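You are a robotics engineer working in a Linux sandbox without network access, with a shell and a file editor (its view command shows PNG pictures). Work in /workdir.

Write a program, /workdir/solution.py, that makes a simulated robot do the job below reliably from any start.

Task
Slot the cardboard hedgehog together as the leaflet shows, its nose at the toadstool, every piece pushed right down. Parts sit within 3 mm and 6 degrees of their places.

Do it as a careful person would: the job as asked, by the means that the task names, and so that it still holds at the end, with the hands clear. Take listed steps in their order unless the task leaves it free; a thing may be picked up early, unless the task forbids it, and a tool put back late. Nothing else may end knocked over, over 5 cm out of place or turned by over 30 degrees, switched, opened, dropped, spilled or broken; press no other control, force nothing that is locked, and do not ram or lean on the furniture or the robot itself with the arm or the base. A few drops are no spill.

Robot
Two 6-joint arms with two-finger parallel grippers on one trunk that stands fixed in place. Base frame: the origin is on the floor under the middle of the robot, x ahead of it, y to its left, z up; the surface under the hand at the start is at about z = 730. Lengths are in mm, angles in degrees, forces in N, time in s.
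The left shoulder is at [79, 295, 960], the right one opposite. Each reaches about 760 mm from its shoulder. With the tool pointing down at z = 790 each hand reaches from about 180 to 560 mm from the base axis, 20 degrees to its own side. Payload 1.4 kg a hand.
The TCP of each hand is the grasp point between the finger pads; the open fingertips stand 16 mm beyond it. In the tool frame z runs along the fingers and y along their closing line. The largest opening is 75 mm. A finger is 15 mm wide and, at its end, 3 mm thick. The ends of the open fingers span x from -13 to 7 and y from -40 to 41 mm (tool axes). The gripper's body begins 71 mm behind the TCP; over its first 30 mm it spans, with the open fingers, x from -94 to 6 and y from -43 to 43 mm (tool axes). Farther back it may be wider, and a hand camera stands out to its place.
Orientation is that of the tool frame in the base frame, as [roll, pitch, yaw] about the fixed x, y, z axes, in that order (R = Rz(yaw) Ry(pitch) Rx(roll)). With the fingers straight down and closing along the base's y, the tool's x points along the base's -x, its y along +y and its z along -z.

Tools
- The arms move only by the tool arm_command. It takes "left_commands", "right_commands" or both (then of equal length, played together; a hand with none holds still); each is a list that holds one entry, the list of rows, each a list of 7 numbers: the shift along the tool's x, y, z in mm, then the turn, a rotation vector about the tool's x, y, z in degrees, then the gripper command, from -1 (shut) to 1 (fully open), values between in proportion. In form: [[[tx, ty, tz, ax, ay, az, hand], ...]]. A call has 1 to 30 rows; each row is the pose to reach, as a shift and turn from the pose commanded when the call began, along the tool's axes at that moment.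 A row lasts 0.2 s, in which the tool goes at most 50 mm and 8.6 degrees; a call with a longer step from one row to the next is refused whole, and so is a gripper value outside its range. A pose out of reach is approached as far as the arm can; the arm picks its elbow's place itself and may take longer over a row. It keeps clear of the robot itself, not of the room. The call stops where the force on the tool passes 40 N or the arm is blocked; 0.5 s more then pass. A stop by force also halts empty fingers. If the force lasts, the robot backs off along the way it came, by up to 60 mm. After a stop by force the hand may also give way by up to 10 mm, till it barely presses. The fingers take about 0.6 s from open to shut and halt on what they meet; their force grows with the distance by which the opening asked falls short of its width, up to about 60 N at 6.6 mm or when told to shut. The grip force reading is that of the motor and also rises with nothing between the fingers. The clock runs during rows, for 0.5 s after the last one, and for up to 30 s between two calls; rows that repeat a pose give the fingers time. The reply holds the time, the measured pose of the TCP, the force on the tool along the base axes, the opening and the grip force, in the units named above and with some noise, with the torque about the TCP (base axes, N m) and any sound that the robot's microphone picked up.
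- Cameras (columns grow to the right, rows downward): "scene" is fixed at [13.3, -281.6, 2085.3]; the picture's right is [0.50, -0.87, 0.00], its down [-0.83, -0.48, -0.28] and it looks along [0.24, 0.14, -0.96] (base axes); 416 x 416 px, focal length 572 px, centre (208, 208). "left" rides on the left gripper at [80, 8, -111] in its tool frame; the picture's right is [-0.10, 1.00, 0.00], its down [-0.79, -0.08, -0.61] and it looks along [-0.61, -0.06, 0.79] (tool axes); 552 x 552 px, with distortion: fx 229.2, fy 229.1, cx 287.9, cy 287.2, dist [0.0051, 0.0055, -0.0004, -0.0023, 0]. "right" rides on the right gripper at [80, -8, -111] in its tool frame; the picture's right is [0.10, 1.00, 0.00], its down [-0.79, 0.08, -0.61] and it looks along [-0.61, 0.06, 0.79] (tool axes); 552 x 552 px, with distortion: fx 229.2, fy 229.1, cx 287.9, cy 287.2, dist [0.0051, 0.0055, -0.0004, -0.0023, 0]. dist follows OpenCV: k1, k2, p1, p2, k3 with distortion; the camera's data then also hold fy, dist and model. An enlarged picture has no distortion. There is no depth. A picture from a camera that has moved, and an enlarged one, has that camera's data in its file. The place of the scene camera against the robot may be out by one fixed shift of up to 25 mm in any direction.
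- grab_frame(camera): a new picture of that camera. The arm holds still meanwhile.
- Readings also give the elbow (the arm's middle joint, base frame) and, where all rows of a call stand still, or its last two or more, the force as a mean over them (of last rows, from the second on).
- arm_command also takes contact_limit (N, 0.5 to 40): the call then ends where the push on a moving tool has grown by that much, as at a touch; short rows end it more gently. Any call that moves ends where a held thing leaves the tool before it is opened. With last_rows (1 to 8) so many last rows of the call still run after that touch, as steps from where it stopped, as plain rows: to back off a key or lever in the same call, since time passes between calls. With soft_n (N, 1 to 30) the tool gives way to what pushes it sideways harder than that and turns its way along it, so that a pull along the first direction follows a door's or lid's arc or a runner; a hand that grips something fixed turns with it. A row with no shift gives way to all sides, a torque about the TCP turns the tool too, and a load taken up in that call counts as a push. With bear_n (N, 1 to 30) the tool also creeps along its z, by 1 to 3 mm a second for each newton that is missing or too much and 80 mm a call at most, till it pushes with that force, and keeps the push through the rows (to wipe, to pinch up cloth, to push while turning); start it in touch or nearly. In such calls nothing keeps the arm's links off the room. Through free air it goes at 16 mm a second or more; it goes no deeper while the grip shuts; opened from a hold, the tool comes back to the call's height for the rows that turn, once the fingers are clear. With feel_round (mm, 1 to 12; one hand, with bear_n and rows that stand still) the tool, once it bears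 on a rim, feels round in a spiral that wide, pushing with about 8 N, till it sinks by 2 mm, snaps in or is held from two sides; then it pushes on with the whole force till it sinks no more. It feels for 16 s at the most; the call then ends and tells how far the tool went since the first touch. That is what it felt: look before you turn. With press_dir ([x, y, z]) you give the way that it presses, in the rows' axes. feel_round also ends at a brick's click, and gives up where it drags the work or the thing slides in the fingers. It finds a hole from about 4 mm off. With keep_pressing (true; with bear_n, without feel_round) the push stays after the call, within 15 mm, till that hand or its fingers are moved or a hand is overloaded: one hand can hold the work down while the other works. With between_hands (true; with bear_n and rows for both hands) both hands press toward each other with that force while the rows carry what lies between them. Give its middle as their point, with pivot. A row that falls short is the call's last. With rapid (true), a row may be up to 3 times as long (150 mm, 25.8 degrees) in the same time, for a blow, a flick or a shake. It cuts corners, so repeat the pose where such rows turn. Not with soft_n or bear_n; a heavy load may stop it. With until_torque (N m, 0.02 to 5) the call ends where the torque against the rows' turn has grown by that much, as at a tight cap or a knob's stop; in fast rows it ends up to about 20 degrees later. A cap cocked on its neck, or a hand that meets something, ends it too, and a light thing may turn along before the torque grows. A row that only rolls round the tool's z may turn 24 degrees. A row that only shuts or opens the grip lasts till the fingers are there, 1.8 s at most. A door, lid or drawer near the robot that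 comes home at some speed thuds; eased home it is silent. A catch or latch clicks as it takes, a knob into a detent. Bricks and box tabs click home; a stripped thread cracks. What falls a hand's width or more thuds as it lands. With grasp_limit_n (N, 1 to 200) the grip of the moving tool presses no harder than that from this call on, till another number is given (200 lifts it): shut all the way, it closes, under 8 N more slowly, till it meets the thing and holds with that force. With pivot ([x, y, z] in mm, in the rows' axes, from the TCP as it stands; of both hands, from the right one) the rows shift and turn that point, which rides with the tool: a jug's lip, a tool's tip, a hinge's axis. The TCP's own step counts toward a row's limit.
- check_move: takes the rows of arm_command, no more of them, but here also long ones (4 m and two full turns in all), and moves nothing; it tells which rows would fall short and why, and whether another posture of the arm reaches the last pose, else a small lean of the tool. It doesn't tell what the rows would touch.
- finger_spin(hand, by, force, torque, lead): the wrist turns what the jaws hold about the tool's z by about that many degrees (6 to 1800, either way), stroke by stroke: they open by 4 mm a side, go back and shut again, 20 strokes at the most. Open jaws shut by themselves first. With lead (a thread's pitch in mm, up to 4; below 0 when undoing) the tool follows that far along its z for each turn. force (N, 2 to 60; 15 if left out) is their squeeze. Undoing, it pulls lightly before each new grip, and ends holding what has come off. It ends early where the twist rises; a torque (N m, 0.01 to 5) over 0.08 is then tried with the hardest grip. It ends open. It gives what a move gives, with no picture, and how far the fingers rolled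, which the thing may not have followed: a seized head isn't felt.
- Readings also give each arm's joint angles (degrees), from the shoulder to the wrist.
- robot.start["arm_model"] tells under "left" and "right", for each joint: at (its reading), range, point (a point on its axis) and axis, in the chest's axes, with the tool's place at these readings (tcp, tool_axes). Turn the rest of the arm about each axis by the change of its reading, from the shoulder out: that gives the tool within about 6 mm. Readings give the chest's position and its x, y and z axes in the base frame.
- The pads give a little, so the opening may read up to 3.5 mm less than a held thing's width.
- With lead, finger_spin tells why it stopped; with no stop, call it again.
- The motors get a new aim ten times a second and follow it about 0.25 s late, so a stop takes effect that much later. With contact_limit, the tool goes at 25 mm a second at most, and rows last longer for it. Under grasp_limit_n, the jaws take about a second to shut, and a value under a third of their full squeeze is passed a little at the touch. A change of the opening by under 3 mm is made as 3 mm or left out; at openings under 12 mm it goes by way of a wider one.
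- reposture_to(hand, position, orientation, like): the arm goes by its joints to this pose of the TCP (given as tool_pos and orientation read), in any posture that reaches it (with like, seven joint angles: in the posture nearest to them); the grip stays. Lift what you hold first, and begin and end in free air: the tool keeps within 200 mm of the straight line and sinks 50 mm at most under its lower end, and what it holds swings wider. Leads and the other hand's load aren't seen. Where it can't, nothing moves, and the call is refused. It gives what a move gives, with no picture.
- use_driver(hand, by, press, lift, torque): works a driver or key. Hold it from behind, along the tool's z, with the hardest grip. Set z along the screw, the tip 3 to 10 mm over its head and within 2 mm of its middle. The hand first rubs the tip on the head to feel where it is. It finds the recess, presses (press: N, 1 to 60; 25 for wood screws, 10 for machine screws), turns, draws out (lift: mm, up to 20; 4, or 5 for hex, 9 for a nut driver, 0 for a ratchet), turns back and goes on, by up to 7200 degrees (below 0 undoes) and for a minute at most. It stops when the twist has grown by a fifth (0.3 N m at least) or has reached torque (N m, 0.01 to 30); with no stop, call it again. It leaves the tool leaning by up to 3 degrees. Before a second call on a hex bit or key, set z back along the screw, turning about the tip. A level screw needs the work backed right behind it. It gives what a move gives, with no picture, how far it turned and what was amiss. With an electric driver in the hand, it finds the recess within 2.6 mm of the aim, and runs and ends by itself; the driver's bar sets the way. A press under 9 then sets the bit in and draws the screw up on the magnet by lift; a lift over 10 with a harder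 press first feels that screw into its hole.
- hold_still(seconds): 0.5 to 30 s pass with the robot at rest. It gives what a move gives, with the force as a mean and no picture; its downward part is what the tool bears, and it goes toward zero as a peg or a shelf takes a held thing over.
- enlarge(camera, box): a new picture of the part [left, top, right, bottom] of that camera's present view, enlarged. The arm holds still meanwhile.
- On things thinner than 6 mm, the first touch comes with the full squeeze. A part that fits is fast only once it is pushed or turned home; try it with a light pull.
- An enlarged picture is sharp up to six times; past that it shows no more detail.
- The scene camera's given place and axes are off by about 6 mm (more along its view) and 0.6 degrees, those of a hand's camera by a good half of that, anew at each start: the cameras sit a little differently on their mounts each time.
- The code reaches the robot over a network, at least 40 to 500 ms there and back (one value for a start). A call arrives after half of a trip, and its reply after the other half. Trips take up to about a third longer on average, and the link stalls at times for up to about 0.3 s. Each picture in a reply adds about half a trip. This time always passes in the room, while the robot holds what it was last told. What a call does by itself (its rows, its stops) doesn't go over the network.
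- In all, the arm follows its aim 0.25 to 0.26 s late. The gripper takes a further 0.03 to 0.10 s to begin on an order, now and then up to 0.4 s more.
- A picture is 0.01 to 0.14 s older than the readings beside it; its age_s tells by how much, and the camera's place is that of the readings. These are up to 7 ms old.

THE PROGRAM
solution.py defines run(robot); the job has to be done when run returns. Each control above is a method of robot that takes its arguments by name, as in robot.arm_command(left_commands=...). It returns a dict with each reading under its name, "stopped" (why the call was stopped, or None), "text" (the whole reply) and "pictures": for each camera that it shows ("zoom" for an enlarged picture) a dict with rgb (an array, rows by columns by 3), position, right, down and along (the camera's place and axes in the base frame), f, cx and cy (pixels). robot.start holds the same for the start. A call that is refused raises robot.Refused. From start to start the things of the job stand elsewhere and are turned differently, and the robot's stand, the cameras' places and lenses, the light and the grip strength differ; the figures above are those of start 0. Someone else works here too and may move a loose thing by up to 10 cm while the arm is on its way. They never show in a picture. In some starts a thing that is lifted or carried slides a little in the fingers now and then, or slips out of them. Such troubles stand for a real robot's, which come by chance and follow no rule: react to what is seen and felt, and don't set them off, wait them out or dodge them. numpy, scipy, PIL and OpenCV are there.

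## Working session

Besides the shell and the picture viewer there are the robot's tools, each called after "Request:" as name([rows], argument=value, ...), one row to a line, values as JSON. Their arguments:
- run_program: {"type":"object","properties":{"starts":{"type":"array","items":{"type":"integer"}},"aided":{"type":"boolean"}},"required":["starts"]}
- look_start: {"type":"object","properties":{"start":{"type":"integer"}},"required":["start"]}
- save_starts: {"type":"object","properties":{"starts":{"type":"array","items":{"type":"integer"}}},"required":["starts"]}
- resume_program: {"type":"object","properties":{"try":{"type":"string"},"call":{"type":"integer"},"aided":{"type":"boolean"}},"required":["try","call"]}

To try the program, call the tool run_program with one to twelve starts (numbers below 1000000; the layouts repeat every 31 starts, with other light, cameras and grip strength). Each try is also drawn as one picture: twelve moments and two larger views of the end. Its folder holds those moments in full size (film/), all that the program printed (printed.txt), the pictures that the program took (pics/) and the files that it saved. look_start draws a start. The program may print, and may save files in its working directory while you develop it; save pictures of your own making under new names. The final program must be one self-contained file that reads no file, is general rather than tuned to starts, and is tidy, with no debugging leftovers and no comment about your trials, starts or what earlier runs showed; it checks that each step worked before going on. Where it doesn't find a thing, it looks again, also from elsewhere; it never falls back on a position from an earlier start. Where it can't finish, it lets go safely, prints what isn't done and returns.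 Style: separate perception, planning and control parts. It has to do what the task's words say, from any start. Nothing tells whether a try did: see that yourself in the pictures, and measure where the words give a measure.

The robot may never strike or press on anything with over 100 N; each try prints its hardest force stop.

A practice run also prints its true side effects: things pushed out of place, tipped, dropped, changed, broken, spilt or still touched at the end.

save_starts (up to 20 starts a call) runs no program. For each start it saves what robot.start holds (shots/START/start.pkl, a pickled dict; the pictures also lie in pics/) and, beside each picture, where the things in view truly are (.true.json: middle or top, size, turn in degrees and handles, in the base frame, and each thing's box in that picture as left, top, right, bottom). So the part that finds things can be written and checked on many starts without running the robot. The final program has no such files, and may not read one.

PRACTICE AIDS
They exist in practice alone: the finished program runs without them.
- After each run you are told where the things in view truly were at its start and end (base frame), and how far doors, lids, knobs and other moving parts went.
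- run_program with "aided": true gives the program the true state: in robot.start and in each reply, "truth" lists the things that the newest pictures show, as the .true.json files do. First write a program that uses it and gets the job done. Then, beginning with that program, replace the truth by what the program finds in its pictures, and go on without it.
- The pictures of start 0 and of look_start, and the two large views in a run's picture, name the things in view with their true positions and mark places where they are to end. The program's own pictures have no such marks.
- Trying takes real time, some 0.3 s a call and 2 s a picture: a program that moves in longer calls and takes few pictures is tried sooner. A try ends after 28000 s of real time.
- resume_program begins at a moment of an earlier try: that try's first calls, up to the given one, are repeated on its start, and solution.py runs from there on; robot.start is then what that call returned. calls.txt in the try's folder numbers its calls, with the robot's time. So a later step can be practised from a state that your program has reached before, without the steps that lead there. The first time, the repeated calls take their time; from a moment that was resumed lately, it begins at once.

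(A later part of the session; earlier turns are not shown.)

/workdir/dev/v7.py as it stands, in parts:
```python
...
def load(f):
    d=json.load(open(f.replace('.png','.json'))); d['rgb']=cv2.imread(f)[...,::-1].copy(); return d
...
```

```bash
cd /workdir && cat dev/h.py dev/t3.py dev/c7_run.py; cat dev/c4_plan.py; sed -n 30,46p runs/033_start301/log.txt | cut -c1-600
```

```text
import pickle, glob, os, time, sys
np.set_printoptions(suppress=True,linewidth=170)
class Tap:
    def __init__(s,robot,n=0): s.r=robot; s.n=n; s.start=robot.start; s.Refused=robot.Refused
    def __getattr__(s,name):
        if name.startswith('__') or name=='r': raise AttributeError(name)
        f=getattr(s.r,name)
        def g(**k):
            s.n+=1
            return f(**k)
        return g
    def __getstate__(s): return dict(n=s.n)
def checkpoint(name,tap,state):
    import copyreg
    for c in list(globals().values()):
        if isinstance(c,type) and c.__module__==Tap.__module__: pass
    class P(pickle.Pickler):
        def persistent_id(self,o):
            if isinstance(o,type) and globals().get(o.__name__) is o: return ('cls',o.__name__)
            if isinstance(o,Slab):
                for k,v in SHAPES.items():
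                    if v is o: return ('shape',k)
    P(open(f'ck_{name}.pkl','wb')).dump((tap,state)); LOG('CK',name,'call',tap.n)
def restore(robot,path):
    class U(pickle.Unpickler):
        def persistent_load(self,p): return globals()[p[1]] if p[0]=='cls' else SHAPES[p[1]]
    tap,state=U(open(path,'rb')).load(); tap.r=robot; tap.start=robot.start; tap.Refused=robot.Refused
    return tap,state
OUT={}
def keep(name,v,extra=None):
    OUT[name]=dict(rgb=v.rgb.astype(np.uint8),pose=v.pose,focal=v.focal,centre=v.centre,dist=v.distortion,extra=extra)
def plain(o):
    if isinstance(o,Slab): return ('slab',o.outline,o.half*2)
    if isinstance(o,dict): return {k:plain(v) for k,v in o.items()}
    if isinstance(o,(list,tuple)): return [plain(v) for v in o]
    return o
def dump(): pickle.dump(plain(OUT),open('out.pkl','wb'))
View0={}
def watch(o,point,size):
    px=View0[o.side].project(np.array(point))[0]; h=size*229/np.linalg.norm(point-View0[o.side].pose[:3,3])/2
    return o.zoom([px[0]-h,px[1]-h,px[0]+h,px[1]+h])
KP=np.radians([80,80,80,10,10,10])*1000
def give(a,q,hand,point,force):
    tool,J=a.chain.forward(q)
    M=np.cross(np.asarray(point)-hand[:3,3],force)
    return (np.degrees(J[:3].T@np.asarray(force,float))+J[3:].T@M)/KP
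_LF=[]
def LOG(*a):
    if not _LF: _LF.append(open('log.txt','w'))
    print(*[str(x).replace('np.int64','').replace('np.float64','') for x in a],file=_LF[0],flush=True)

_run=run
_fill=Builder.fill
def _f(self,seats):
    checkpoint(str(sum(p.seated for p in self.scene.pieces)),self.arms[0].robot,self)
    return _fill(self,seats)
Builder.fill=_f
def run(robot):
  try:
    if RESUME:
        robot,b=restore(robot,RESUME)
        todo=[seats[k:] for seats in LEAFLET for k in range(len(seats))]
        for seats in todo[sum(p.seated for p in b.scene.pieces):LAST]: b.fill(seats)
        b.withdraw()
    else: _run(Tap(robot))
  finally:
    dump(); sys.stdout.flush()
RESUME=None
LAST=99


def run(robot):
    builder = Builder(robot)
    try:
        builder.get_ready()
        for seats in LEAFLET:
            for k in range(len(seats)):
                builder.fill(seats[k:])
    except Trouble as trouble:
        print(f"Stopped, because {trouble}.")
    try:
        builder.withdraw()
    except Trouble as trouble:
        print(f"The hands are not parked, because {trouble}.")
    missing = builder.scene.missing()
    print("Not fitted: " + ", ".join(missing) if missing else "The hedgehog is complete.")

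# ======================================================================================
# Planning
# ======================================================================================

DOWN = np.diag([-1.0, 1, -1])
PAD = np.array([(x, 0, z) for x in (-4.5, 0.5, 5.5) for z in (15, 11, 7, 4)])
OPEN_TO_TAKE, OPEN_TO_LEAVE = 22.0, 12.0
FAR = 15.0
ARMS_APART = 35.0

Plan = namedtuple("Plan", "score piece seat arm grip")


class Piece:
    def __init__(self, name, place):
        self.name, self.shape, self.pose = name, SHAPES[name], place
        self.seated = False


class Scene:
    """What is known of the things on the mat. The plinth is loose, and the seated pieces move with it."""

    def __init__(self):
        self.pieces, self.holders = [], []
        self.surroundings = [(block(260, 1000, 85), pose((-120, 0, 0)))]
        self.plinth, self.plinth_spread = np.eye(4), None

    def on_mat(self, but=None):
        return self.holders + [(piece.shape, piece.pose) for piece in self.pieces if piece is not but]

    def things(self, but=None):
        return [(PLINTH, self.plinth)] + self.on_mat(but) + self.surroundings

    def empty_holders(self):
        return [(slab, place) for slab, place in self.holders if not any(same_spot(place, piece.pose) for piece in self.pieces)]

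    def holder_seat(self, name, place):
        return Seat(name, inverse(self.plinth) @ place, HOLDER_HEIGHT)

    def missing(self):
        """The names of the pieces that the hedgehog still lacks."""
        return [seat.name for step in LEAFLET for seat in step][sum(piece.seated for piece in self.pieces):]

    def set_out(self, found):
        """Replaces the pieces that are not yet seated by those found, each of which stands in a holder."""
        self.pieces = [piece for piece in self.pieces if piece.seated] + [Piece(name, place) for name, place in found]
        self.holders += [(HOLDERS[name], place) for name, place in found if not any(same_spot(place, at) for _, at in self.holders)]

    def move_plinth(self, place, spread):
        for piece in self.pieces:
            if piece.seated:
                piece.pose = place @ inverse(self.plinth) @ piece.pose
        self.plinth, self.plinth_spread = place, np.hypot(spread, [0.08, 0.08, 0.04])

    def doubt_plinth(self, distance):
        self.plinth_spread = np.hypot(self.plinth_spread, np.array([1, 1, 0.4]) * distance)


def facing(position, yaw=0.0, tilt=0.0):
    """A hand that points down, tilted forward by 'tilt' towards the heading 'yaw'."""
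    return pose(position, turn((0, 0, yaw)) @ turn((0, -tilt, 0)) @ DOWN)


def clearance(points, things):
    """How far each set of points in a stack keeps from the mat, the leaflet behind it and the things, up to FAR."""
    result = np.minimum(np.minimum(points[..., 2], 115 - 0.9 * points[..., 0] + 0.42 * points[..., 2]), FAR)
    flat, nearest = points.reshape(-1, 3), result.reshape(-1)
    for slab, place in things:
        corners = carry(place, np.stack(np.meshgrid(*zip(slab.low - FAR, slab.high + FAR)), -1).reshape(-1, 3))
        near = np.flatnonzero(flat[:, 2] < corners[:, 2].max())
        near = near[((flat[near] > corners.min(0)) & (flat[near] < corners.max(0))).all(1)]
        nearest[near] = np.minimum(nearest[near], slab.distance(carry(inverse(place), flat[near])))
    return result.min(-1)


def arms_gap(arm, joints, other, other_joints):
    """For each posture of one arm, the least distance to any of the other arm's postures."""
    (a, a_radii), (b, b_radii) = arm.balls(joints), other.balls(other_joints)
    b, b_radii = b.reshape(-1, 3), np.tile(b_radii, b.size // 3 // len(b_radii))
    return (np.linalg.norm(a[..., None, :] - b, axis=-1) - a_radii[:, None] - b_radii).min((-1, -2))


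def grips_on(shape, tilts):
    """Hand poses in a piece's frame with the pads just fully on its faces, and how awkward each is."""
    middle = shape.face_points(2, 0).mean(0)
    offsets = np.array([0, -1, 1, -2, 2, -3, 3]) * (4 if shape.high[0] < 100 else 14)
    depths = np.arange(-140.0, 10)
    grips, costs = [], []
    for yaw in (0, 180):
        for tilt in tilts:
            through = facing(middle, yaw, tilt)
            for offset in offsets:
                pads = PAD + np.stack([0 * depths + offset, 0 * depths, depths], 1)[:, None]
                covered = (shape.beside(carry(through, pads)) < -0.3).all(1)
                if covered.any():
                    grips.append(through @ pose((offset, 0, depths[covered.argmax()] + 1)))
                    aside = abs(carry(grips[-1], PAD.mean(0))[0] - middle[0])
                    costs.append(0.04 * abs(tilt - 10) + 6 * aside / shape.high[0])
    return np.array(grips), np.array(costs)


def plan_fitting(piece, seat, plinth, arms, things):
    """The best arm and grip to take a piece from where it stands to a seat, either way round if it is symmetric."""
    grips, costs = grips_on(piece.shape, range(-20, 51, 5))
    room_to_take = clearance(carry(piece.pose @ grips, hand_points(OPEN_TO_TAKE)), things)
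    ways = [seat] if seat.name == "flank" else [seat, seat._replace(pose=seat.pose @ pose(rotation=(0, 0, 180)))]
    plans = [Plan(-np.inf, piece, seat, None, None)]
    for way in ways:
        target = plinth @ way.pose
        room = np.minimum(room_to_take, clearance(carry(target @ grips, hand_points(OPEN_TO_LEAVE)), things))
        usable = np.flatnonzero(room > 0.5)
        stations = [piece.pose, raised(piece.pose, 35), target, raised(target, seat.depth + 15)]
        swing = np.linalg.norm(gap(piece.pose, target)[3:])
        for arm in arms if len(usable) else ():
            ease = arm.posture(np.array(stations)[:, None] @ grips[usable])[1].min(0)
            across = max(0, -arm.outward * (arm.calibration.kit @ piece.pose)[1, 3])
            score = np.minimum(ease, 15) + ease / 50 + 2 * np.minimum(room[usable], 3.5) - costs[usable] - swing / 90 - across / 40
            plans.append(Plan(score.max(), piece, way, arm, grips[usable[score.argmax()]]))
    return max(plans, key=lambda plan: plan.score)


def plan_step(pieces, seats, arms, scene):
    """Shares out the pieces of one step of the leaflet among its seats."""
    table = {}
    for k, seat in enumerate(seats):
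        earlier = [(SHAPES[s.name], scene.plinth @ s.pose) for s in seats[:k]]
        for piece in pieces:
            table[piece, k] = plan_fitting(piece, seat, scene.plinth, arms, scene.things(but=piece) + earlier)
    choices = [[table[piece, k] for k, piece in enumerate(order)] for order in permutations(pieces, min(len(pieces), len(seats)))]
    return max(choices, key=lambda plans: min(p.score for p in plans) + 0.1 * sum(p.score for p in plans))


def plan_detour(plan, arms, scene):
    """Where no grip reaches both a piece and its seat with ease: the plan to stand the piece in an empty holder
    first, from which one does. None if that is no better."""
    piece, things = plan.piece, scene.things(but=plan.piece)
    best, least = None, plan.score + 4
    for slab, place in scene.empty_holders() if plan.score < 14 else ():
        if slab.high[0] < piece.shape.high[0] + 15:
            onward = plan_fitting(Piece(piece.name, place), plan.seat, scene.plinth, arms, things)
            if onward.score > least:
                first = plan_fitting(piece, scene.holder_seat(piece.name, place), scene.plinth, arms, things)
                if first.score > least:
                    best, least = first, min(first.score, onward.score)
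    return best


def joint_path(corners, spacing=3.0):
    """Postures in even steps from the first corner through the others."""
    path = [corners[0]]
    for a, b in zip(corners, corners[1:]):
        count = int(np.ceil(np.abs(b - a).max() / spacing))
        path += [a + (b - a) * k / count for k in range(1, count + 1)]


def plan_route(arm, goal, body, things, other):
    """A way through joint space to the posture 'goal' that keeps the points 'body', which ride on the hand,
    clear of the things, and the arm clear of the other one. None if there is no such way."""
    ends = np.array([arm.joints, goal])
    hands = arm.hand_at(ends)
    end_room = clearance(carry(hands, body), things)
    least_gap = min(ARMS_APART, arms_gap(arm, ends, other, other.joints).min() - 5)
    best = None
    for height in [-np.inf, *range(90, 331, 30)]:
        lifts = np.maximum(height - hands[:, 2, 3], 0)
        above = arm.posture(np.array([raised(hand, lift) for hand, lift in zip(hands, lifts)]), ends)[0]
        path = joint_path([ends[0], *above, goal], 1.5)
        along = arm.hand_at(path)
        apart = np.linalg.norm(along[:, None, :2, 3] - hands[:, :2, 3], axis=-1)
        wanted = np.minimum(FAR - 1, (end_room - 1.5 + 0.2 * apart).min(1))
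        lack = max((wanted - clearance(carry(along, body), things)).max(), least_gap - arms_gap(arm, path, other, other.joints).min())
        if lack <= 0:
            return path
        if lack < 6 and (best is None or lack < best[0]):
            best = lack, path


def looking_at(point, heading, elevation, distance):
    """The hand whose camera sees a point in the clear part of its picture, beside the fingers."""
    hand = facing((0, 0, 0), heading, 90 - elevation - 12)
    sight = turn((0, 0, heading)) @ turn((0, elevation, 0))[:, 0]
    hand[:3, 3] = point - distance * sight - hand[:3, :3] @ (80, 0, -111)
    return hand


def plan_overview(arm, point, elevation):
    """The posture from which an arm looks down on a point, as nearly at the given elevation as it can."""
    options = [(heading, elevation + steeper, distance) for heading in range(-45, 46, 15)
               for steeper in (6, 0, -6, -12, -18) for distance in (370, 330)]
    postures, ease = arm.posture(np.array([looking_at(np.asarray(point, float), *option) for option in options]))
    cost = np.abs(np.array(options) - (0, elevation, 370)) @ [0.02, 0.1, 0.01]
    return postures[(np.minimum(ease, 5) - cost).argmax()]


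def plan_posts(arm, subjects, things, other, other_postures):
    """Postures from which an arm sees the faces of the subjects, (shape, pose, blockers), the best first."""
    middle = np.mean([carry(place, (shape.low + shape.high) / 2) for shape, place, _ in subjects], 0)
    hands = np.array([looking_at(middle, heading, elevation, distance)
                      for heading in range(-120, 121, 15) for elevation in (35, 45, 55) for distance in (270, 350)])
    postures, ease = arm.posture(hands)
    room = arms_gap(arm, postures, other, other_postures)
    usable = (ease > 5) & (room > ARMS_APART) & (hands[:, 2, 3] > 150)
    posts = []
    for hand, posture, free in zip(hands[usable], postures[usable], room[usable]):
        if clearance(carry(hand, hand_points(0)), things) < FAR:
            continue
        eye = carry(hand, (80, 0, -111))
        worth = []
        for shape, place, blockers in subjects:
            local = carry(inverse(place), eye)
            rim = shape.rim_points(8) + (0, np.sign(local[1]) * shape.half, 0)
            slant = abs(local[1]) / np.linalg.norm(local)
            worth.append(np.sqrt(unblocked(eye, carry(place, rim), blockers, 0.5).mean()) * min(slant, 0.6) / 0.6)
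        cost = np.linalg.norm(eye - middle) / 1500 + np.abs(posture - arm.joints).max() / 600 + max(60 - free, 0) / 200
        posts.append((min(worth) + 0.3 * np.mean(worth) - cost, posture))
    return [posture for _, posture in sorted(posts, key=lambda post: -post[0])]

     J r 7 [-15.3 -11.7 109.   67.4  85.4 -16.7] [-0.1 -0.1  0.2 -0.3 -0.2  0. ] [-0.  0. -1.]
right look [ 0.3  1.2  0.  -0.1 -0.1  0. ] doubt 5.8 1.2 254 289 1.0 0.74 [10.   0.1 -0. ]
     J r 7 [  5.   -0.  105.5  59.5  90.    0.2] [ 0.2  0.1 -0.4  0.4  0.2 -0. ] [-3. -1. -2.]
survey 10 16 [('apple', [-139, -310, -180]), ('leg arch', [26, -310, 180]), ('brown rib', [-140, -265, -180]), ('yellow rib', [-139, -220, -180]), ('orange rib', [26, -220, 180]), ('red rib', [-139, -175, -180]), ('nose', [25, -175, 180]), ('flank', [-125, 0, 90]), ('flank', [-180, 10, -90]), ('brown rib', [-139, 175, 180]), ('orange rib', [26, 175, -180]), ('yellow rib', [26, 220, 180]), ('red rib', [-139, 265, -180]), ('ears', [25, 265, 180]), ('leg arch', [26, 310, 180]), ('toadstool', [-139, 310, 179])]
     J l 20 [ 48.3  40.2  71.8  58.  100.1  45.3] [ 0.  -0.  -0.   0.   0.1  0.1] [-0.  1. -1.]
left look [ 2.1 -0.2  0.5  0.4  0.  -0.1] doubt 8.2 2.7 247 589 1.0 0.86 [10.1  0.2 -0. ]
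     J l 5 [ 48.4  40.2  71.8  57.8 100.4  45.3] [ 0.  -0.1  0.   0.2 -0.1  0.1] [-0.  0.  0.]
fingers [-2.86 -4.61 -0.7   0.11  0.19  0.25] 0.9767441860465116
     J l 20 [ -5.1   0.1 104.8  60.3  90.3   0. ] [-0.2 -0.4  0.4 -0.1 -0.5 -0.2] [1. 0. 0.]
     J r 12 [35.4 22.8 96.6 50.3 94.6 33.3] [ 0.1  0.5 -0.4  0.   0.  -0. ] [ 0. -1. -0.]
right look [ 1.3 -0.3 -0.4 -0.2  0.1 -0.1] doubt 8.8 1.7 241 621 1.0 0.9 [10.1  0.2  0. ]
     J r 5 [35.3 22.9 96.5 50.2 94.6 33.2] [ 0.2  0.4 -0.3  0.   0.1  0.1] [-0. -0.  0.]
fingers [-0.09  0.3  -8.85 -0.17  0.27 -0.09] 0.9534883720930233
     J r 12 [  5.3   0.3 105.1  59.8  90.1   0.3] [-0.6 -0.4 -0.1  0.4 -0.3 -0.6] [2. 0. 1.]
CK 0 call 44
===== leg arch left 21.9 [-1.  0. 42.] [-0.26  0.   -0.97]
     J r 17 [ 22.  -12.4 122.3  31.6  64.2 -31.3] [ 0.1 -0.3  0.1  0.2 -0.1 -0.4] [1. 0. 1.]
```

```bash
cd /workdir && cat dev/c2_kit.py dev/c3_see.py
```

```text
# ======================================================================================
# The kit: shapes of the pieces and where the leaflet puts them
# ======================================================================================

CARD = 5.0
PLINTH_TOP = 18.0
RIB_SLOTS = [80.5 - 23 * k for k in range(9)]
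LEG_SLOTS = [46.0, -69.0]
NOSE_SLOT = 123.0
FLANK_SIDE = 11.0
TOADSTOOL_SLOT = (-46.0, 112.0)
FINGER_FACE = 6.5
FINGER_OUTLINE = [(1.0, 12.3), (2.3, 12.3), (7.3, -14.5), (17.9, -40)]


class Slab:
    """A flat shape: an outline in its x-z plane, counter-clockwise, with a thickness along its y."""

    def __init__(self, outline, thickness=CARD):
        self.outline = np.array(outline, float)
        self.half = thickness / 2
        (left, bottom), (right, top) = self.outline.min(0), self.outline.max(0)
        self.low, self.high = np.array([left, -self.half, bottom]), np.array([right, self.half, top])
        self._corner = np.array([left, bottom]) - 15
        mask = np.zeros(np.ceil([2 * (top - bottom) + 60, 2 * (right - left) + 60]).astype(int), np.uint8)
        cv2.fillPoly(mask, [np.round((self.outline - self._corner) * 32).astype(np.int32)], 1, shift=4)
        self._distance = (cv2.distanceTransform(1 - mask, cv2.DIST_L2, 5) - cv2.distanceTransform(mask, cv2.DIST_L2, 5)) / 2

    def beside(self, points):
        """How far points lie outside the outline (negative inside), exact up to 15 mm."""
        return read_at(self._distance, (points[..., ::2] - self._corner) * 2)

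    def distance(self, points):
        return np.maximum(self.beside(points), np.abs(points[..., 1]) - self.half)

    def rim_points(self, spacing):
        """Points around the outline, in the middle plane."""
        corners = np.insert(self.outline, 1, 0, axis=1)
        return np.r_[corners, loop_samples(corners, spacing, 0)[0]]

    def face_points(self, spacing, margin):
        """A lattice of points in the middle plane, at least 'margin' inside the outline."""
        x, z = np.meshgrid(np.arange(self.low[0], self.high[0], spacing), np.arange(self.low[2], self.high[2], spacing))
        points = np.stack([x.ravel(), 0 * x.ravel(), z.ravel()], 1)
        return points[self.beside(points) < -margin]


def block(length, thickness, height):
    return Slab([(-length / 2, 0), (length / 2, 0), (length / 2, height), (-length / 2, height)], thickness)


def slot(x, mouth, end):
    """The corners of a slot with a flared mouth, for an outline that runs counter-clockwise."""
    way = np.sign(end - mouth)
    side = [(5.0, mouth), (2.8, mouth + 4.2 * way), (2.8, end)]
    return [(x - way * dx, z) for dx, z in side] + [(x + way * dx, z) for dx, z in side[::-1]]


def mirrored(half):
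    return list(half) + [(-x, z) for x, z in half[::-1] if x > 0]


def arc(x, z, radius, angles):
    return [(x + radius * np.cos(a), z + radius * np.sin(a)) for a in np.radians(angles)]


def rib(radius, notch=()):
    spines = [arc(0, 4, radius - 11 * (k % 2), [10 * k])[0] for k in range(9)]
    return Slab(mirrored(slot(FLANK_SIDE, 0, 16) + [(radius - 10, 0)] + spines + list(notch or [(0, radius - 7)])))


SHAPES = {
    "leg arch": Slab(mirrored([(10, 26), (16, 11), (20, 11), (20, 3.5), (22.2, 0), (37.8, 0), (40, 3.5), (40, 11),
                               (44, 11), (42, 33), (26, 57)] + slot(FLANK_SIDE, 57, 45))),
    "flank": Slab([(-104, 0)] + slot(LEG_SLOTS[1], 0, 12) + slot(LEG_SLOTS[0], 0, 12) + [(100, 0), (134, 16), (134, 26)]
                  + slot(NOSE_SLOT, 26, 18) + [(110, 26), (90, 46)] + [c for y in RIB_SLOTS for c in slot(y, 46, 32)]
                  + [(-111, 46), (-120, 36), (-120, 14)]),
    "brown rib": rib(74, notch=[(2.8, 69), (2.8, 57)]),
    "red rib": rib(66),
    "orange rib": rib(58),
    "yellow rib": rib(50),
    "nose": Slab(mirrored(slot(FLANK_SIDE, 0, 11) + [(20, 0), (22, 15), (17, 29), (7, 35)])),
    "ears": Slab(mirrored(slot(FLANK_SIDE, 0, 14) + [(24, 0), (28, 22)] + arc(21, 41, 10, np.linspace(-80, 188, 13)))),
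    "toadstool": Slab(mirrored([(4.4, 0), (7, 3.5), (7, 11), (9, 11), (6, 33)] + arc(0, 33, 19, np.linspace(0, 90, 7))[:-1] + [(0, 52)])),
    "apple": Slab(mirrored(slot(11.5, 0, 10) + [(21, 0), (21, 6)] + [(28 * x, 27 + 30 * z) for x, z in arc(0, 0, 1, range(-30, 76, 15))]
                           + [(2, 56), (2, 66)])),
}
COLOURS = {"leg arch": (119, 102, 73), "flank": (92, 84, 62), "brown rib": (66, 50, 35), "red rib": (96, 36, 29),
           "orange rib": (123, 71, 29), "yellow rib": (93, 75, 23), "nose": (40, 40, 37), "ears": (102, 65, 68),
           "toadstool": (100, 48, 41), "apple": (41, 66, 34)}

PLINTH = block(130, 270, PLINTH_TOP)
PLINTH_EDGES = joined([loop_samples(rectangle(0, 0, 65, 135, PLINTH_TOP), 3.5, 10),
                       loop_samples(rectangle(*TOADSTOOL_SLOT, 2.8, 7.25, PLINTH_TOP)[::-1], 2.2, 1.3)]
                      + [loop_samples(rectangle(x, y, 10.25, 2.8, PLINTH_TOP)[::-1], 2.2, 1.3)
                         for x in (-30, 30) for y in LEG_SLOTS])
MESH = 20
GRID = joined([samples((x, y, 0.2), (x + dx, y + dy, 0.2), 5.5, 2) for x in range(-260, 141, MESH)
               for y in range(-400, 401, MESH) for dx, dy in ((MESH, 0), (0, MESH))])


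def unblocked(eye, points, blockers, margin):
    """Which points the eye sees past the blockers, (slab, pose) pairs grown by a margin."""
    free = np.ones(len(points), bool)
    for slab, place in blockers:
        back = inverse(place)
        origin = carry(back, eye)
        rays = carry(back, points) - origin
        rays[np.abs(rays) < 1e-9] = 1e-9
        grown = np.array([margin, max(margin, 0.2 - slab.half), margin])
        a, b = (slab.low - grown - origin) / rays, (slab.high + grown - origin) / rays
        enter, leave = np.maximum(np.minimum(a, b).max(1), 0), np.minimum(np.maximum(a, b).min(1), 1)
        hit = np.flatnonzero((leave > enter) & free)
        if len(hit):
            shares = enter[hit, None] + (leave - enter)[hit, None] * np.linspace(0, 1, 16)
            free[hit] = slab.beside(origin + shares[..., None] * rays[hit, None]).min(1) > margin
    return free


def hand_parts(hand, opening):
    """The gripper as slabs: layers of the two wedge-shaped fingers, and the body."""
    parts = [(slab, hand @ pose((0, sign * (opening / 2 + y), 0))) for slab, y in FINGER_LAYERS for sign in (1, -1)]
    return parts + [(HAND_BODY, hand)]


def finger_layer(inner, outer, tip):
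    return Slab([(7, -72), (7, tip), (tip - 22, tip), (-62, -40), (-62, -72)], outer - inner), (inner + outer) / 2


FINGER_LAYERS = [finger_layer(0, 4, 16), finger_layer(4, 7.5, 4), finger_layer(7.5, 13, -13),
                 finger_layer(13, 21, -26), finger_layer(21, 33, -40)]
HAND_BODY = Slab([(8, -135), (8, -66), (-94, -66), (-94, -135)], 104)



def hand_points(opening):
    """Points all over the fingers, the gripper's body and the camera."""
    points = []
    for z in np.arange(16, -70, -4.0):
        outer = np.interp(-z, [-16, 9, 19, 31, 45, 70], [3, 7, 12, 18, 27, 36])
        for x in np.linspace(max(z - 22, -62), 7, 4 + int(16 - z) // 6):
            points += [(x, sign * (opening / 2 + y), z) for sign in (1, -1) for y in (0, outer)]
    for slab in (HAND_BODY, HAND_CAMERA):
        lattice = np.stack(np.meshgrid(*np.linspace(slab.low, slab.high, 8).T), -1).reshape(-1, 3)
        points += list(lattice[((lattice == slab.low) | (lattice == slab.high)).any(1)])
    return np.array(points)


DECK = (block(344, 1000, 372), pose((0, 0, 500)))
HAND_CAMERA = Slab([(104, -150), (104, -94), (8, -94), (8, -150)], 64)
HOLDER_HEIGHT = 13.0
HOLDER_LENGTHS = {"leg arch": 80, "flank": 180, "nose": 37, "ears": 43, "toadstool": 20, "apple": 40}
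HOLDERS = {name: block(HOLDER_LENGTHS.get(name, 60), 18, HOLDER_HEIGHT) for name in SHAPES}

Seat = namedtuple("Seat", "name pose depth")


def seat(name, x, y, z, depth, yaw=0):
    """A piece's place in the hedgehog, and how deep it has to be pushed down to get there."""
    return Seat(name, pose((x, y, z), (0, 0, yaw)), depth)


LEAFLET = ([[seat("leg arch", 0, y, 7, 11) for y in LEG_SLOTS],
            [seat("flank", x, 0, 40, 24, 90) for x in (FLANK_SIDE, -FLANK_SIDE)]]
           + [[seat(colour + " rib", 0, RIB_SLOTS[k], 56, 30) for k in (4 - out, 5 + out)]
              for out, colour in enumerate(("brown", "red", "orange", "yellow"))]
           + [[seat("nose", 0, NOSE_SLOT, 47, 19)], [seat("ears", 0, RIB_SLOTS[0], 58, 28)],
              [seat("toadstool", *TOADSTOOL_SLOT, 7, 11, 90)], [seat("apple", 0, -23, 103, 26, 90)]])
# ======================================================================================
# Perception
# ======================================================================================


class View:
    """A picture with its lens; 'pose' is where the camera stood in the kit frame."""

    def __init__(self, picture):
        self.rgb = np.asarray(picture["rgb"], np.float32)
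        axes = np.transpose([picture["right"], picture["down"], picture["along"]])
        self.reported = pose(picture["position"], squared_up(axes))
        self.pose = self.reported
        self.focal = np.array([picture["f"], picture.get("fy", picture["f"])])
        self.centre = np.array([picture["cx"], picture["cy"]]) - 0.5
        self.distortion = np.array(picture.get("dist", np.zeros(5)), float)
        self.size = np.array(self.rgb.shape[1::-1])
        self.smooth = cv2.GaussianBlur(self.rgb, (0, 0), 1.2)

    def project(self, points, camera=None):
        """The pixels of points, and whether they lie in front of the lens."""
        local = carry(inverse(self.pose if camera is None else camera), points)
        depth = np.maximum(local[..., 2], 1.0)
        x, y = local[..., 0] / depth, local[..., 1] / depth
        k1, k2, p1, p2, k3 = self.distortion
        r2 = np.minimum(x * x + y * y, 6.0)
        radial = 1 + r2 * (k1 + r2 * (k2 + r2 * k3))
        bent = np.stack([x * radial + 2 * p1 * x * y + p2 * (r2 + 2 * x * x),
                         y * radial + p1 * (r2 + 2 * y * y) + 2 * p2 * x * y], -1)
        return bent * self.focal + self.centre, (local[..., 2] > 20) & (r2 < 4.5)

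    def inside(self, pixels, margin):
        return ((pixels > margin) & (pixels < self.size - 1 - margin)).all(-1)

    def colours(self, points, sharp=False):
        """The colours at points; black for those out of view."""
        pixels, ahead = self.project(points.reshape(-1, 3))
        colours = read_at(self.rgb if sharp else self.smooth, pixels) * (ahead & self.inside(pixels, 0))[:, None]
        return colours.reshape(points.shape)


def read_at(image, pixels):
    """The image's values at an array of pixels."""
    flat = np.asarray(pixels, np.float32).reshape(-1, 2)
    grid = np.zeros((len(flat) // 256 + 1, 256, 2), np.float32)
    grid.reshape(-1, 2)[:len(flat)] = flat
    values = cv2.remap(image, grid, None, cv2.INTER_LINEAR, borderMode=cv2.BORDER_REPLICATE)
    return values.reshape(-1, *image.shape[2:])[:len(flat)].reshape(pixels.shape[:-1] + image.shape[2:])


class Probes:
    """Colour profiles across projected edge samples; their offsets grow towards the edge's left."""
    PAD = 10

    def __init__(self, view, points, directions, reach, along=2):
        pixels, ahead = view.project(points)
        tangent = view.project(points + 0.1 * directions)[0] - pixels
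        tangent /= np.linalg.norm(tangent, axis=1)[:, None] + 1e-9
        self.index = np.flatnonzero(ahead & view.inside(pixels, reach + 3))
        self.points, self.pixels, tangent = points[self.index], pixels[self.index], tangent[self.index]
        self.normal = tangent[:, ::-1] * [1, -1]
        half = int(np.ceil(2 * reach)) + self.PAD
        self.offsets = np.arange(-half, half + 1) / 2
        across = self.pixels[:, None] + self.offsets[:, None] * self.normal[:, None]
        self.colours = np.mean([read_at(view.rgb, across + k * tangent[:, None]) for k in range(-along, along + 1)], 0)

    @staticmethod
    def slope(profiles):
        return 2 * gaussian_filter1d(profiles, 2.0, axis=1, order=1, mode="nearest")

    def best(self, score, peak):
        """The pixel of each profile's highest score, centred on the top of 'peak' there, and that score."""
        rows = np.arange(len(score))
        at = score[:, self.PAD:-self.PAD].argmax(1) + self.PAD
        strength = np.where((at > self.PAD) & (at < len(self.offsets) - self.PAD - 1), score[rows, at], 0)
        for _ in range(2):
            at = at + np.stack([peak[rows, at + k] for k in (-1, 0, 1)]).argmax(0) - 1
        before, top, after = (peak[rows, at + k] for k in (-1, 0, 1))
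        fine = np.clip(0.5 * (before - after) / np.minimum(before - 2 * top + after, -1e-9), -1, 1)
        return self.pixels + (self.offsets[at] + 0.5 * fine)[:, None] * self.normal, strength

    def steps(self):
        """Steps from dark to bright."""
        green = self.colours[..., 1]
        slope = self.slope(green) / (green.mean(1, keepdims=True) + 15)
        return self.best(slope, slope)

    def lines(self):
        """Thin bright lines."""
        bright = self.colours.sum(2)
        slope = self.slope(bright) / (bright.mean(1, keepdims=True) + 20)
        ridge = -2 * np.gradient(slope, axis=1)
        return self.best(ridge - 0.5 * np.abs(slope), ridge)

    def borders(self, colour, shading):
        """Places where a material of this colour ends; 'shading' weighs a change of brightness."""
        change = self.slope(self.colours) / (0.5 * (colour + self.colours.mean(1, keepdims=True)) + 15)
        change = colour_size(change, shading)
        member = likeness(self.colours, colour, shading)
        return self.best((np.roll(member, -5, 1) - np.roll(member, 5, 1)) * np.sqrt(change), change)


def colour_size(change, shading):
    """The size of a relative change of colour, with the change of brightness weighted apart."""
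    level = change.mean(-1)
    return np.sqrt(((change - level[..., None]) ** 2).sum(-1) + (shading * level) ** 2)


def likeness(colours, colour, shading):
    """From 1 for the same material down to 0."""
    return np.exp(-0.5 * (colour_size(np.log((colours + 15) / (colour + 15)), shading) / 0.16) ** 2)


def robust_fit(residuals, count, scale, spread, start=None, rounds=5):
    """Gauss-Newton with a Cauchy loss of the given scale, held to zero by priors of the given spread.
    Gives the parameters, the residuals and the parameters' covariance."""
    x = np.zeros(count) if start is None else np.array(start, float)
    prior = np.diag(1 / np.square(spread)) if np.ndim(spread) == 1 else np.linalg.inv(spread)
    r = residuals(x)
    jacobian = np.stack([(residuals(x + 0.01 * unit) - r) / 0.01 for unit in np.eye(count)], 1)
    for _ in range(rounds):
        weighted = jacobian.T / (1 + (r / scale) ** 2) / scale ** 2
        information = weighted @ jacobian + prior
        x = x - np.linalg.solve(information, weighted @ r + prior @ x)
        r = residuals(x)
    return x, r, np.linalg.inv(information)


def is_plinth(rgb):
< truncated lines 298-370 >
...):
    """Fits a view's pose to the mat's grid and the plinth's edges, and the plinth's pose along with it.
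    The guess may be out by 'doubt' mm on the mat, the plinth by the standard errors 'spread' (x, y, turn)."""
    view.pose, eye = guess, guess[:3, 3]
    rim = [a[unblocked(eye, carry(plinth, PLINTH_EDGES[0]), blockers, 2.0 + min(spread[0], 1))] for a in PLINTH_EDGES]
    near = np.linalg.norm(GRID[0] - eye, axis=1) < min(1.7 * view.focal[0], 520) * use_grid
    near[near] = unblocked(eye, GRID[0][near], [*blockers, (PLINTH, plinth)], 2.5)
    grid = [a[near] for a in GRID]
    to_pixels = view.focal[0] / max(eye[2], 150)
    reaches = [r for r in (30, 18, 10, 6, 3.5) if r < 1.6 * doubt + 3 * spread[0]] + [2.2, 1.3]
    priors = np.r_[np.array([1, 1, 1, 0.25, 0.25, 0.25]) * max(doubt, 2) / 3, spread]
    step = np.zeros(9)
    for reach in reaches:
        place = slid(plinth, step[6:])
        edges = Probes(view, carry(place, rim[0]), rim[1] @ place[:3, :3].T, max(reach * to_pixels, 2))
        found, strength = edges.steps()
        on_rim = (strength > 0.035) & is_plinth(read_at(view.smooth, found + 3 * edges.normal))
        rim_points, seen = rim[0][edges.index][on_rim], [(found[on_rim], edges.normal[on_rim])]
        wanted = slice(None) if min(reach, doubt) < 7 else slice(0)
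        lines = Probes(view, grid[0][wanted], grid[1][wanted], max(min(reach, doubt, 6) * to_pixels, 2))
        found, strength = lines.lines()
        on_mat = is_mat(read_at(view.smooth, found + 2 * lines.normal)) & is_mat(read_at(view.smooth, found - 2 * lines.normal))
        on_grid = (strength > 0.008) & on_mat
        found, normal = joined(seen + [(found[on_grid], lines.normal[on_grid])])

        def residuals(s):
            points = np.r_[carry(slid(plinth, s[6:]), rim_points), lines.points[on_grid]]
            return ((view.project(points, nudged(guess, s[:6]))[0] - found) * normal).sum(1)

        step, r, covariance = robust_fit(residuals, 9, max(0.3, reach * to_pixels / 7), priors, step)
        view.pose = nudged(guess, step[:6])
    on_rim[on_rim], on_grid[on_grid] = np.split(np.abs(r) < 0.7, [len(rim_points)])
    bare = on_rim | np.all([is_ground(read_at(view.smooth, edges.pixels + k * edges.normal)) for k in (-7, -3, 3)], 0)
    return Fix(view.pose, slid(plinth, step[6:]), np.sqrt(np.diag(covariance)[6:]), on_rim.sum(), on_grid.sum(),
               agreement(rim[1][edges.index][bare], on_rim[bare]), agreement(grid[1][lines.index][on_mat], on_grid[on_mat]))


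def is_sound(fix):
    return fix.rim_agreement > 0.6 and fix.grid_agreement > 0.35 and fix.grid_count + 0.7 * fix.rim_count > 35


def camera_by_plinth(view, guess, doubt, plinth):
    """Fits a view's pose to the plinth alone, wherever in the picture that is."""
    view.pose = guess
    camera = plinth @ inverse(spot_plinth(view, plinth)) @ guess
    for reach in (doubt, doubt, 6):
        fix = fit_camera(view, camera, reach, plinth, np.full(3, 0.01), [], use_grid=False)
        camera = fix.camera
    return fix


def locate_camera(view, doubt, plinth, spread, blockers):
    """Finds a view's pose and the plinth's; gives None if the picture doesn't tell them. When the plinth
    is not where it was expected, either the camera is further out than thought or the plinth was moved."""
    guess = view.pose
    fix = fit_camera(view, guess, doubt, plinth, spread, blockers)
    if not is_sound(fix):
        camera = camera_by_plinth(view, guess, max(doubt, 8), plinth).camera
        moved = level(guess @ inverse(camera) @ plinth)
        others = [fit_camera(view, guess, doubt, moved, np.array([3, 3, 1.0]), blockers)] if doubt < 12 else []
        if np.linalg.norm(gap(guess, camera)[:3]) < 20 + 3 * doubt:
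            others.insert(0, fit_camera(view, camera, 3, plinth, spread, blockers))
        LOG('   again', [(f.rim_count, f.grid_count, round(f.rim_agreement, 2), round(f.grid_agreement, 2)) for f in [fix]+others])
        by_grid = fix if doubt < 8 and fix.grid_count > 100 and fix.grid_agreement > 0.6 else None
        fix = next((other for other in others if is_sound(other) and other.rim_count > fix.rim_count + 20 and other.grid_count > 60), by_grid)
    view.pose = fix.camera if fix else guess
    return fix


def finger_edges(opening):
    """Samples on the outer outlines of both fingers, as a hand's own camera sees them."""
    parts = []
    for sign in (1, -1):
        corners = [(FINGER_FACE, sign * (opening / 2 + y), z) for y, z in FINGER_OUTLINE][::sign]
        parts += [samples(a, b, spacing, 0.1 * np.linalg.norm(np.subtract(a, b)))
                  for a, b, spacing in zip(corners, corners[1:], (0.15, 1.2, 1.2)[::sign])]
    return joined(parts)


def locate_fingers(shots, guess):
    """The hand's pose in its camera's frame, from pictures of the fingers at known openings."""
    step, spread = np.zeros(6), np.array([4, 4, 8, 0.4, 0.4, 0.4])
    for reach in (9, 5, 2.5, 1.2, 0.8):
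        seen = []
        for view, opening in shots:
            view.pose = inverse(nudged(guess, step))
            points, directions = finger_edges(opening)
            pixels = reach * view.focal[0] / 145
            probes = Probes(view, points, directions, pixels, along=1)
            found, strength = probes.steps()
            good = strength > 0.03
            seen.append((view, probes.points[good], found[good], probes.normal[good]))
        step, r, _ = robust_fit(
            lambda s: np.concatenate([((view.project(points, inverse(nudged(guess, s)))[0] - found) * normal).sum(1)
                                      for view, points, found, normal in seen]),
            6, max(0.5, pixels / 5), spread, step)
    return nudged(guess, step), np.sum(np.abs(r) < 1.0) / sum(len(finger_edges(w)[0]) for _, w in shots)


def piece_edges(slab, eye, spacing):
    """The outline samples of a piece as an eye in its frame sees them, the material on their left:
    those that bound its near face, and those that bound its cut edge against the background."""
    near = 1.0 if eye[1] > 0 else -1.0
    corners = np.insert(slab.outline, 1, 0, axis=1)
    ahead = np.roll(corners, -1, 0) - corners
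    facing = (np.cross(ahead, (0, -1, 0)) * (eye - corners)).sum(1) > 0
    front, back = np.array([0, near * slab.half, 0]), np.array([0, -near * slab.half, 0])
    face, cut = [], []
    for k, (a, b) in enumerate(zip(corners, corners + ahead)):
        if abs(eye[1]) > slab.half + 2:
            face.append(samples(a + front, b + front, spacing, 0.7))
        elif facing[k]:
            cut.append(samples(b + front, a + front, spacing, 0.7))
        if facing[k]:
            cut.append(samples(a + back, b + back, spacing, 0.7))
        if facing[k] != facing[k - 1] and np.cross(ahead[k - 1], ahead[k])[1] < 0:
            ends = (a + front, a + back) if facing[k] else (a + back, a + front)
            cut.append(samples(*ends, 0.8, 0.8))
    result = []
    for parts in (face, cut):
        points, directions = joined(parts) if parts else (np.zeros((0, 3)), np.zeros((0, 3)))
        towards = (eye - points) / np.linalg.norm(eye - points, axis=1)[:, None]
        clear = unblocked(eye, points + 1.5 * towards, [(slab, np.eye(4))], -0.3)
        clear &= np.linalg.norm(np.cross(directions, towards), axis=1) > 0.3
        result.append((points[clear], -near * directions[clear]))
    return result


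def material_colour(view, points, directions, inset):
    """The typical colour a little way in from edge samples."""
    probes = Probes(view, points, directions, inset, along=0)
    if len(probes.points) < 4:
        return None
    return np.median(read_at(view.smooth, probes.pixels + inset * probes.normal), axis=0)


def locate_piece(slab, sights, guess, spread):
    """Fits a piece's pose to its outline in pictures, given as (view, blockers) pairs. 'spread' tells how
    far it may be from the guess, along and about its own axes through its middle.
    Gives the pose and the share of the expected outline found in each picture."""
    middle = pose((slab.low + slab.high) / 2)
    placed = lambda s: guess @ middle @ pose(s[:3], s[3:]) @ inverse(middle)
    size = np.linalg.norm(slab.high - slab.low) / 2
    doubt = 2.5 * (max(spread[:3]) + size * np.radians(max(spread[3:])))
    step = np.zeros(6)
    for reach in [r for r in (16, 10, 6, 3.5, 2.2) if r < doubt] + [1.4, 0.9, 0.9]:
        place, seen, expected = placed(step), [], []
        for number, (view, blockers) in enumerate(sights):
            eye = carry(inverse(place), view.pose[:3, 3])
            distance = np.linalg.norm(eye - middle[:3, 3])
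            to_pixels = view.focal[0] / distance
            slant = abs(eye[1]) / distance
            expected.append(0)
            for (points, directions), is_face in zip(piece_edges(slab, eye, max(1.5, 3 / to_pixels)), (True, False)):
                width = 2 * slab.half * np.sqrt(1 - slant ** 2) if not is_face else 30 * slant
                if width * to_pixels < 4 or (not is_face and reach > 4 and slant > 0.3):
                    continue
                world, along = carry(place, points), directions @ place[:3, :3].T
                free = unblocked(view.pose[:3, 3], world, blockers, 1.0)
                colour = material_colour(view, world[free], along[free], min(width / 2, max(3.0, reach)) * to_pixels)
                if colour is None:
                    continue
                pixels = max(2.0, (reach if slant > 0.3 else min(reach, 2.2)) * to_pixels)
                probes = Probes(view, world[free], along[free], pixels, along=1)
                found, strength = probes.borders(colour, 0.45 if is_face else 0.15)
                good = strength > 0.06
                expected[-1] += len(good)
                weight = 1 / max(0.4, pixels / 5, 0.15 * to_pixels)
                seen.append((view, points[free][probes.index][good], found[good], weight * probes.normal[good], number))
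        if sum(len(s[1]) for s in seen) < 10:
            return guess, [0.0] * len(sights)
        step, r, _ = robust_fit(
            lambda s: np.concatenate([((view.project(carry(placed(s), points))[0] - found) * normal).sum(1)
                                      for view, points, found, normal, _ in seen]),
            6, 1.0, np.array(spread, float), step)
    source = np.concatenate([np.full(len(s[1]), s[4]) for s in seen])
    shares = [np.sum(np.abs(r[source == k]) < 2) / max(count, 10) for k, count in enumerate(expected)]
    LOG.last = seen, r
    return placed(step), shares


def find_footprints(views, known):
    """Patches of the mat that no view shows bare, apart from the known things: (pose, length, width) of each."""
    points = lattice((-300, -420), (180, 420), 1, 10)
    bare = np.zeros(points.shape[:2], bool)
    for view in views:
        colours = view.colours(points)
        mat_colour = np.median(colours[is_mat(colours)], axis=0)
        bare |= is_mat(colours) & (likeness(colours, mat_colour, 0.08) > 0.9)
    bare = cv2.morphologyEx(bare.astype(np.uint8), cv2.MORPH_OPEN, np.ones((3, 3)))
    _, labels, sizes, _ = cv2.connectedComponentsWithStats(bare)
    mat = np.zeros_like(bare)
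    cv2.fillConvexPoly(mat, cv2.convexHull(cv2.findNonZero((bare * (sizes[labels, 4] > 3000)).astype(np.uint8))), 1)
    covered = cv2.morphologyEx(cv2.erode(mat, np.ones((9, 9))) & ~bare, cv2.MORPH_OPEN, np.ones((7, 7)))
    found = [(place, length, width) for place, length, width in patches(covered, points) if 12 < length < 290 and 8 < width < 50]
    return [patch for patch in found if all(slab.distance(carry(inverse(at), raised(patch[0], 6)[:3, 3])) > 3 for slab, at in known)]


def outline_scores(name, places, views):
    """How well a piece at each of some nearby places matches the pictures: of its colour inside, of others outside."""
    shape = SHAPES[name]
    points, directions = loop_samples(np.insert(shape.outline, 1, 0, axis=1), 4, 1.5)
    outward = np.cross(directions, (0, -1, 0))
    usable = (points[:, 2] > 0.55 * shape.high[2]) & (shape.beside(points - 2.5 * outward) < -1.5) & (shape.beside(points + 3 * outward) > 2)
    points, outward = points[usable], outward[usable]
    scores = []
    for view in views:
        eye = carry(inverse(places[len(places) // 2]), view.pose[:3, 3])
        if abs(eye[1]) < 0.15 * np.linalg.norm(eye):
            continue
        near = np.array([0, np.sign(eye[1]) * shape.half, 0])
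        beyond = np.where(((eye - points) * outward).sum(1, keepdims=True) > 0, -near, near)
        inside, outside = (view.colours(carry(places, part), sharp=True)
                           for part in (points + near - 2.5 * outward, points + beyond + 3 * outward))
        colour = np.median(inside, axis=1, keepdims=True)
        match = (likeness(inside, colour, 0.3) * (1 - likeness(outside, colour, 0.3)) * outside.any(-1)).mean(1)
        scores.append(match * likeness(colour[:, 0], np.array(COLOURS[name]), 0.15))
    return np.sort(scores + [np.zeros(len(places))] * 3, axis=0)[-3:].mean(0)


def match_piece(name, footprint, views):
    """The best score of a piece that stands on a footprint, and its pose there."""
    place, length, width = footprint
    left, right = SHAPES[name].low[0], SHAPES[name].high[0]
    best = 0, place
    if abs(length - (right - left)) > 35:
        return best
    for yaw in range(0, 180 if left == -right else 360, 180 if length > 1.5 * width else 90):
        standing = place @ pose(rotation=(0, 0, yaw)) @ pose((-(left + right) / 2, 0, 0))
        nearby = np.array([standing @ pose((x, y, 0)) for x in range(-8, 9, 2) for y in (-2, 0, 2)])
        best = max(best, (outline_scores(name, nearby, views).max(), standing), key=lambda entry: entry[0])
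    return best


def recognise(names, sights, known, last_seen):
    """Finds the named pieces standing on the mat, apart from the known things; gives (name, pose) of each.
    In doubt a piece is where it was last seen. Its holder tells most exactly how it stands."""
    views = [view for view, _ in sights]
    table = [{name: match_piece(name, footprint, views) for name in set(names)} for footprint in find_footprints(views, known)]
    scores = np.array([[row[name][0] for name in names] for row in table]).reshape(-1, len(names))
    stayed = np.array([[any(seen == name and same_spot(place, row[name][1]) for seen, place in last_seen) for name in names]
                       for row in table]).reshape(scores.shape)
    pairs = zip(*linear_sum_assignment(scores * (1 + 2 * stayed), maximize=True))
    rough = [(names[k], table[i][names[k]][1]) for i, k in pairs if scores[i, k] > 0.12]
    found = []
    for name, place in rough:
        things = known + [(SHAPES[n], p) for n, p in rough] + [(HOLDERS[n], p) for n, p in rough if p is not place]
        spread = [1.5, 1, 0.1, 0.1, 0.1, min(1.5, 60 / HOLDERS[name].high[0])]
        found.append((name, locate_piece(HOLDERS[name], [(view, things + hands) for view, hands in sights], place, spread)[0]))
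    return found
```

```bash
cd /workdir && ls runs/033_start301/pics | head -5; ls runs/033_start301/pics | wc -l; python3 - <<'E'
import pickle,json,glob
for s in (301,303,305):
    O=pickle.load(open(f'runs/033_start{s}/out.pkl','rb'))
    print(s,[k for k in O if 'flank' in k][:14])
E
python3 - <<'E'
import json
for s in (22,24,26):
    t=json.load(open(sorted(__import__('glob').glob(f'/workdir/shots/{s}/pics/*scene.true.json')+__import__('glob').glob(f'/workdir/shots/{s}/*scene.true.json'))[0]))
    for th in (t if isinstance(t,list) else t.get('things',t)):
        n=th.get('name') if isinstance(th,dict) else th
        if 'flank' in str(n) or 'plinth' in str(n) or 'side' in str(n): print(s,th)
E
grep -n "survey" runs/033_start30[135]/log.txt | cut -c1-700
```

```text
000_left.json
000_left.png
000_right.json
000_right.png
000_scene.json
632
301 ['020_flank', '021_flank', '022_flank', '023_flank', '024_flank', '025_flank', '026_flank', '027_flank', '028_flank', '029_flank', '030_flank', '041_flank', '042_flank', '043_flank']
303 ['020_flank', '021_flank', '022_flank', '023_flank', '024_flank', '025_flank', '026_flank', '027_flank', '028_flank', '029_flank', '030_flank', '031_flank', '032_flank', '033_flank']
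305 ['020_flank', '021_flank', '022_flank', '023_flank', '024_flank', '025_flank', '026_flank', '027_flank', '028_flank', '029_flank', '030_flank', '041_flank', '042_flank', '043_flank']
22 {'name': 'hedgehog flank', 'centre': [300.0, -43.0, 773.0], 'size': [254.0, 5.0, 46.0], 'yaw': -90.0, 'tilt': 0, 'foot_top_z': [750.0, 796.0], 'box': [177, 173, 207, 253]}
22 {'name': 'hedgehog flank', 'centre': [245.0, -43.0, 773.0], 'size': [254.0, 5.0, 46.0], 'yaw': -90.0, 'tilt': 0, 'foot_top_z': [750.0, 796.0], 'box': [156, 177, 182, 259]}
24 {'name': 'hedgehog flank', 'centre': [400.0, 7.0, 773.0], 'size': [254.0, 5.0, 46.0], 'yaw': -90.0, 'tilt': 0, 'foot_top_z': [750.0, 796.0], 'box': [172, 192, 246, 262]}
24 {'name': 'hedgehog flank', 'centre': [345.0, 7.0, 773.0], 'size': [254.0, 5.0, 46.0], 'yaw': -90.0, 'tilt': 0, 'foot_top_z': [750.0, 796.0], 'box': [239, 204, 263, 229]}
26 {'name': 'hedgehog flank', 'centre': [350.0, -43.0, 773.0], 'size': [254.0, 5.0, 46.0], 'yaw': -90.0, 'tilt': 0, 'foot_top_z': [750.0, 796.0], 'box': [191, 213, 234, 253]}
26 {'name': 'hedgehog flank', 'centre': [295.0, -43.0, 773.0], 'size': [254.0, 5.0, 46.0], 'yaw': -90.0, 'tilt': 0, 'foot_top_z': [750.0, 796.0], 'box': [216, 219, 245, 249]}
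runs/033_start301/log.txt:33:survey 10 16 [('apple', [-139, -310, -180]), ('leg arch', [26, -310, 180]), ('brown rib', [-140, -265, -180]), ('yellow rib', [-139, -220, -180]), ('orange rib', [26, -220, 180]), ('red rib', [-139, -175, -180]), ('nose', [25, -175, 180]), ('flank', [-125, 0, 90]), ('flank', [-180, 10, -90]), ('brown rib', [-139, 175, 180]), ('orange rib', [26, 175, -180]), ('yellow rib', [26, 220, 180]), ('red rib', [-139, 265, -180]), ('ears', [25, 265, 180]), ('leg arch', [26, 310, 180]), ('toadstool', [-139, 310, 179])]
runs/033_start301/log.txt:329:survey 10 14 [('apple', [-139, -311, -180]), ('brown rib', [-139, -265, -180]), ('yellow rib', [-139, -220, -180]), ('orange rib', [26, -220, 180]), ('red rib', [-139, -175, -180]), ('nose', [25, -175, -180]), ('flank', [-125, 0, 90]), ('flank', [-180, 6, 90]), ('brown rib', [-139, 175, 180]), ('orange rib', [26, 175, -180]), ('yellow rib', [26, 220, 180]), ('red rib', [-139, 265, 180]), ('ears', [25, 265, 180]), ('toadstool', [-140, 310, 179])]
runs/033_start303/log.txt:34:survey 10 16 [('apple', [-139, -310, -180]), ('leg arch', [26, -310, -180]), ('brown rib', [-139, -265, -180]), ('yellow rib', [-139, -220, -180]), ('orange rib', [26, -220, -180]), ('red rib', [-139, -175, -180]), ('nose', [25, -175, -180]), ('flank', [-125, 0, 90]), ('flank', [-180, 13, -90]), ('brown rib', [-139, 175, 180]), ('orange rib', [26, 175, 0]), ('yellow rib', [26, 220, -180]), ('red rib', [-139, 266, 180]), ('ears', [25, 265, 180]), ('toadstool', [-139, 311, 179]), ('leg arch', [26, 310, 180])]
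runs/033_start303/log.txt:416:survey 10 13 [('apple', [-138, -311, -180]), ('brown rib', [-138, -266, -180]), ('yellow rib', [-138, -221, -180]), ('orange rib', [27, -220, -180]), ('red rib', [-138, -176, -180]), ('nose', [26, -175, -180]), ('flank', [-179, 9, 90]), ('brown rib', [-139, 175, 0]), ('orange rib', [27, 175, -180]), ('yellow rib', [27, 220, 180]), ('red rib', [-139, 265, -180]), ('ears', [26, 265, 180]), ('toadstool', [-139, 310, 179])]
runs/033_start305/log.txt:34:survey 10 16 [('apple', [-140, -310, 180]), ('leg arch', [26, -310, 180]), ('brown rib', [-140, -265, -180]), ('yellow rib', [-140, -220, 0]), ('orange rib', [26, -220, -180]), ('red rib', [-140, -175, -180]), ('nose', [25, -175, -180]), ('flank', [-125, 0, 90]), ('flank', [-180, 10, -90]), ('brown rib', [-139, 175, 180]), ('orange rib', [26, 176, -180]), ('yellow rib', [25, 220, 0]), ('red rib', [-139, 265, 180]), ('ears', [25, 265, 180]), ('toadstool', [-140, 310, 180]), ('leg arch', [26, 310, 180])]
runs/033_start305/log.txt:413:survey 10 14 [('apple', [-140, -310, 180]), ('brown rib', [-140, -265, 180]), ('yellow rib', [-140, -220, 180]), ('orange rib', [26, -220, 180]), ('red rib', [-140, -175, -180]), ('nose', [25, -174, -179]), ('flank', [-125, 1, 90]), ('flank', [-180, 10, 90]), ('brown rib', [-139, 176, 0]), ('orange rib', [26, 176, -180]), ('yellow rib', [26, 220, 180]), ('ears', [25, 265, 180]), ('red rib', [-139, 266, 0]), ('toadstool', [-140, 311, 179])]
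```

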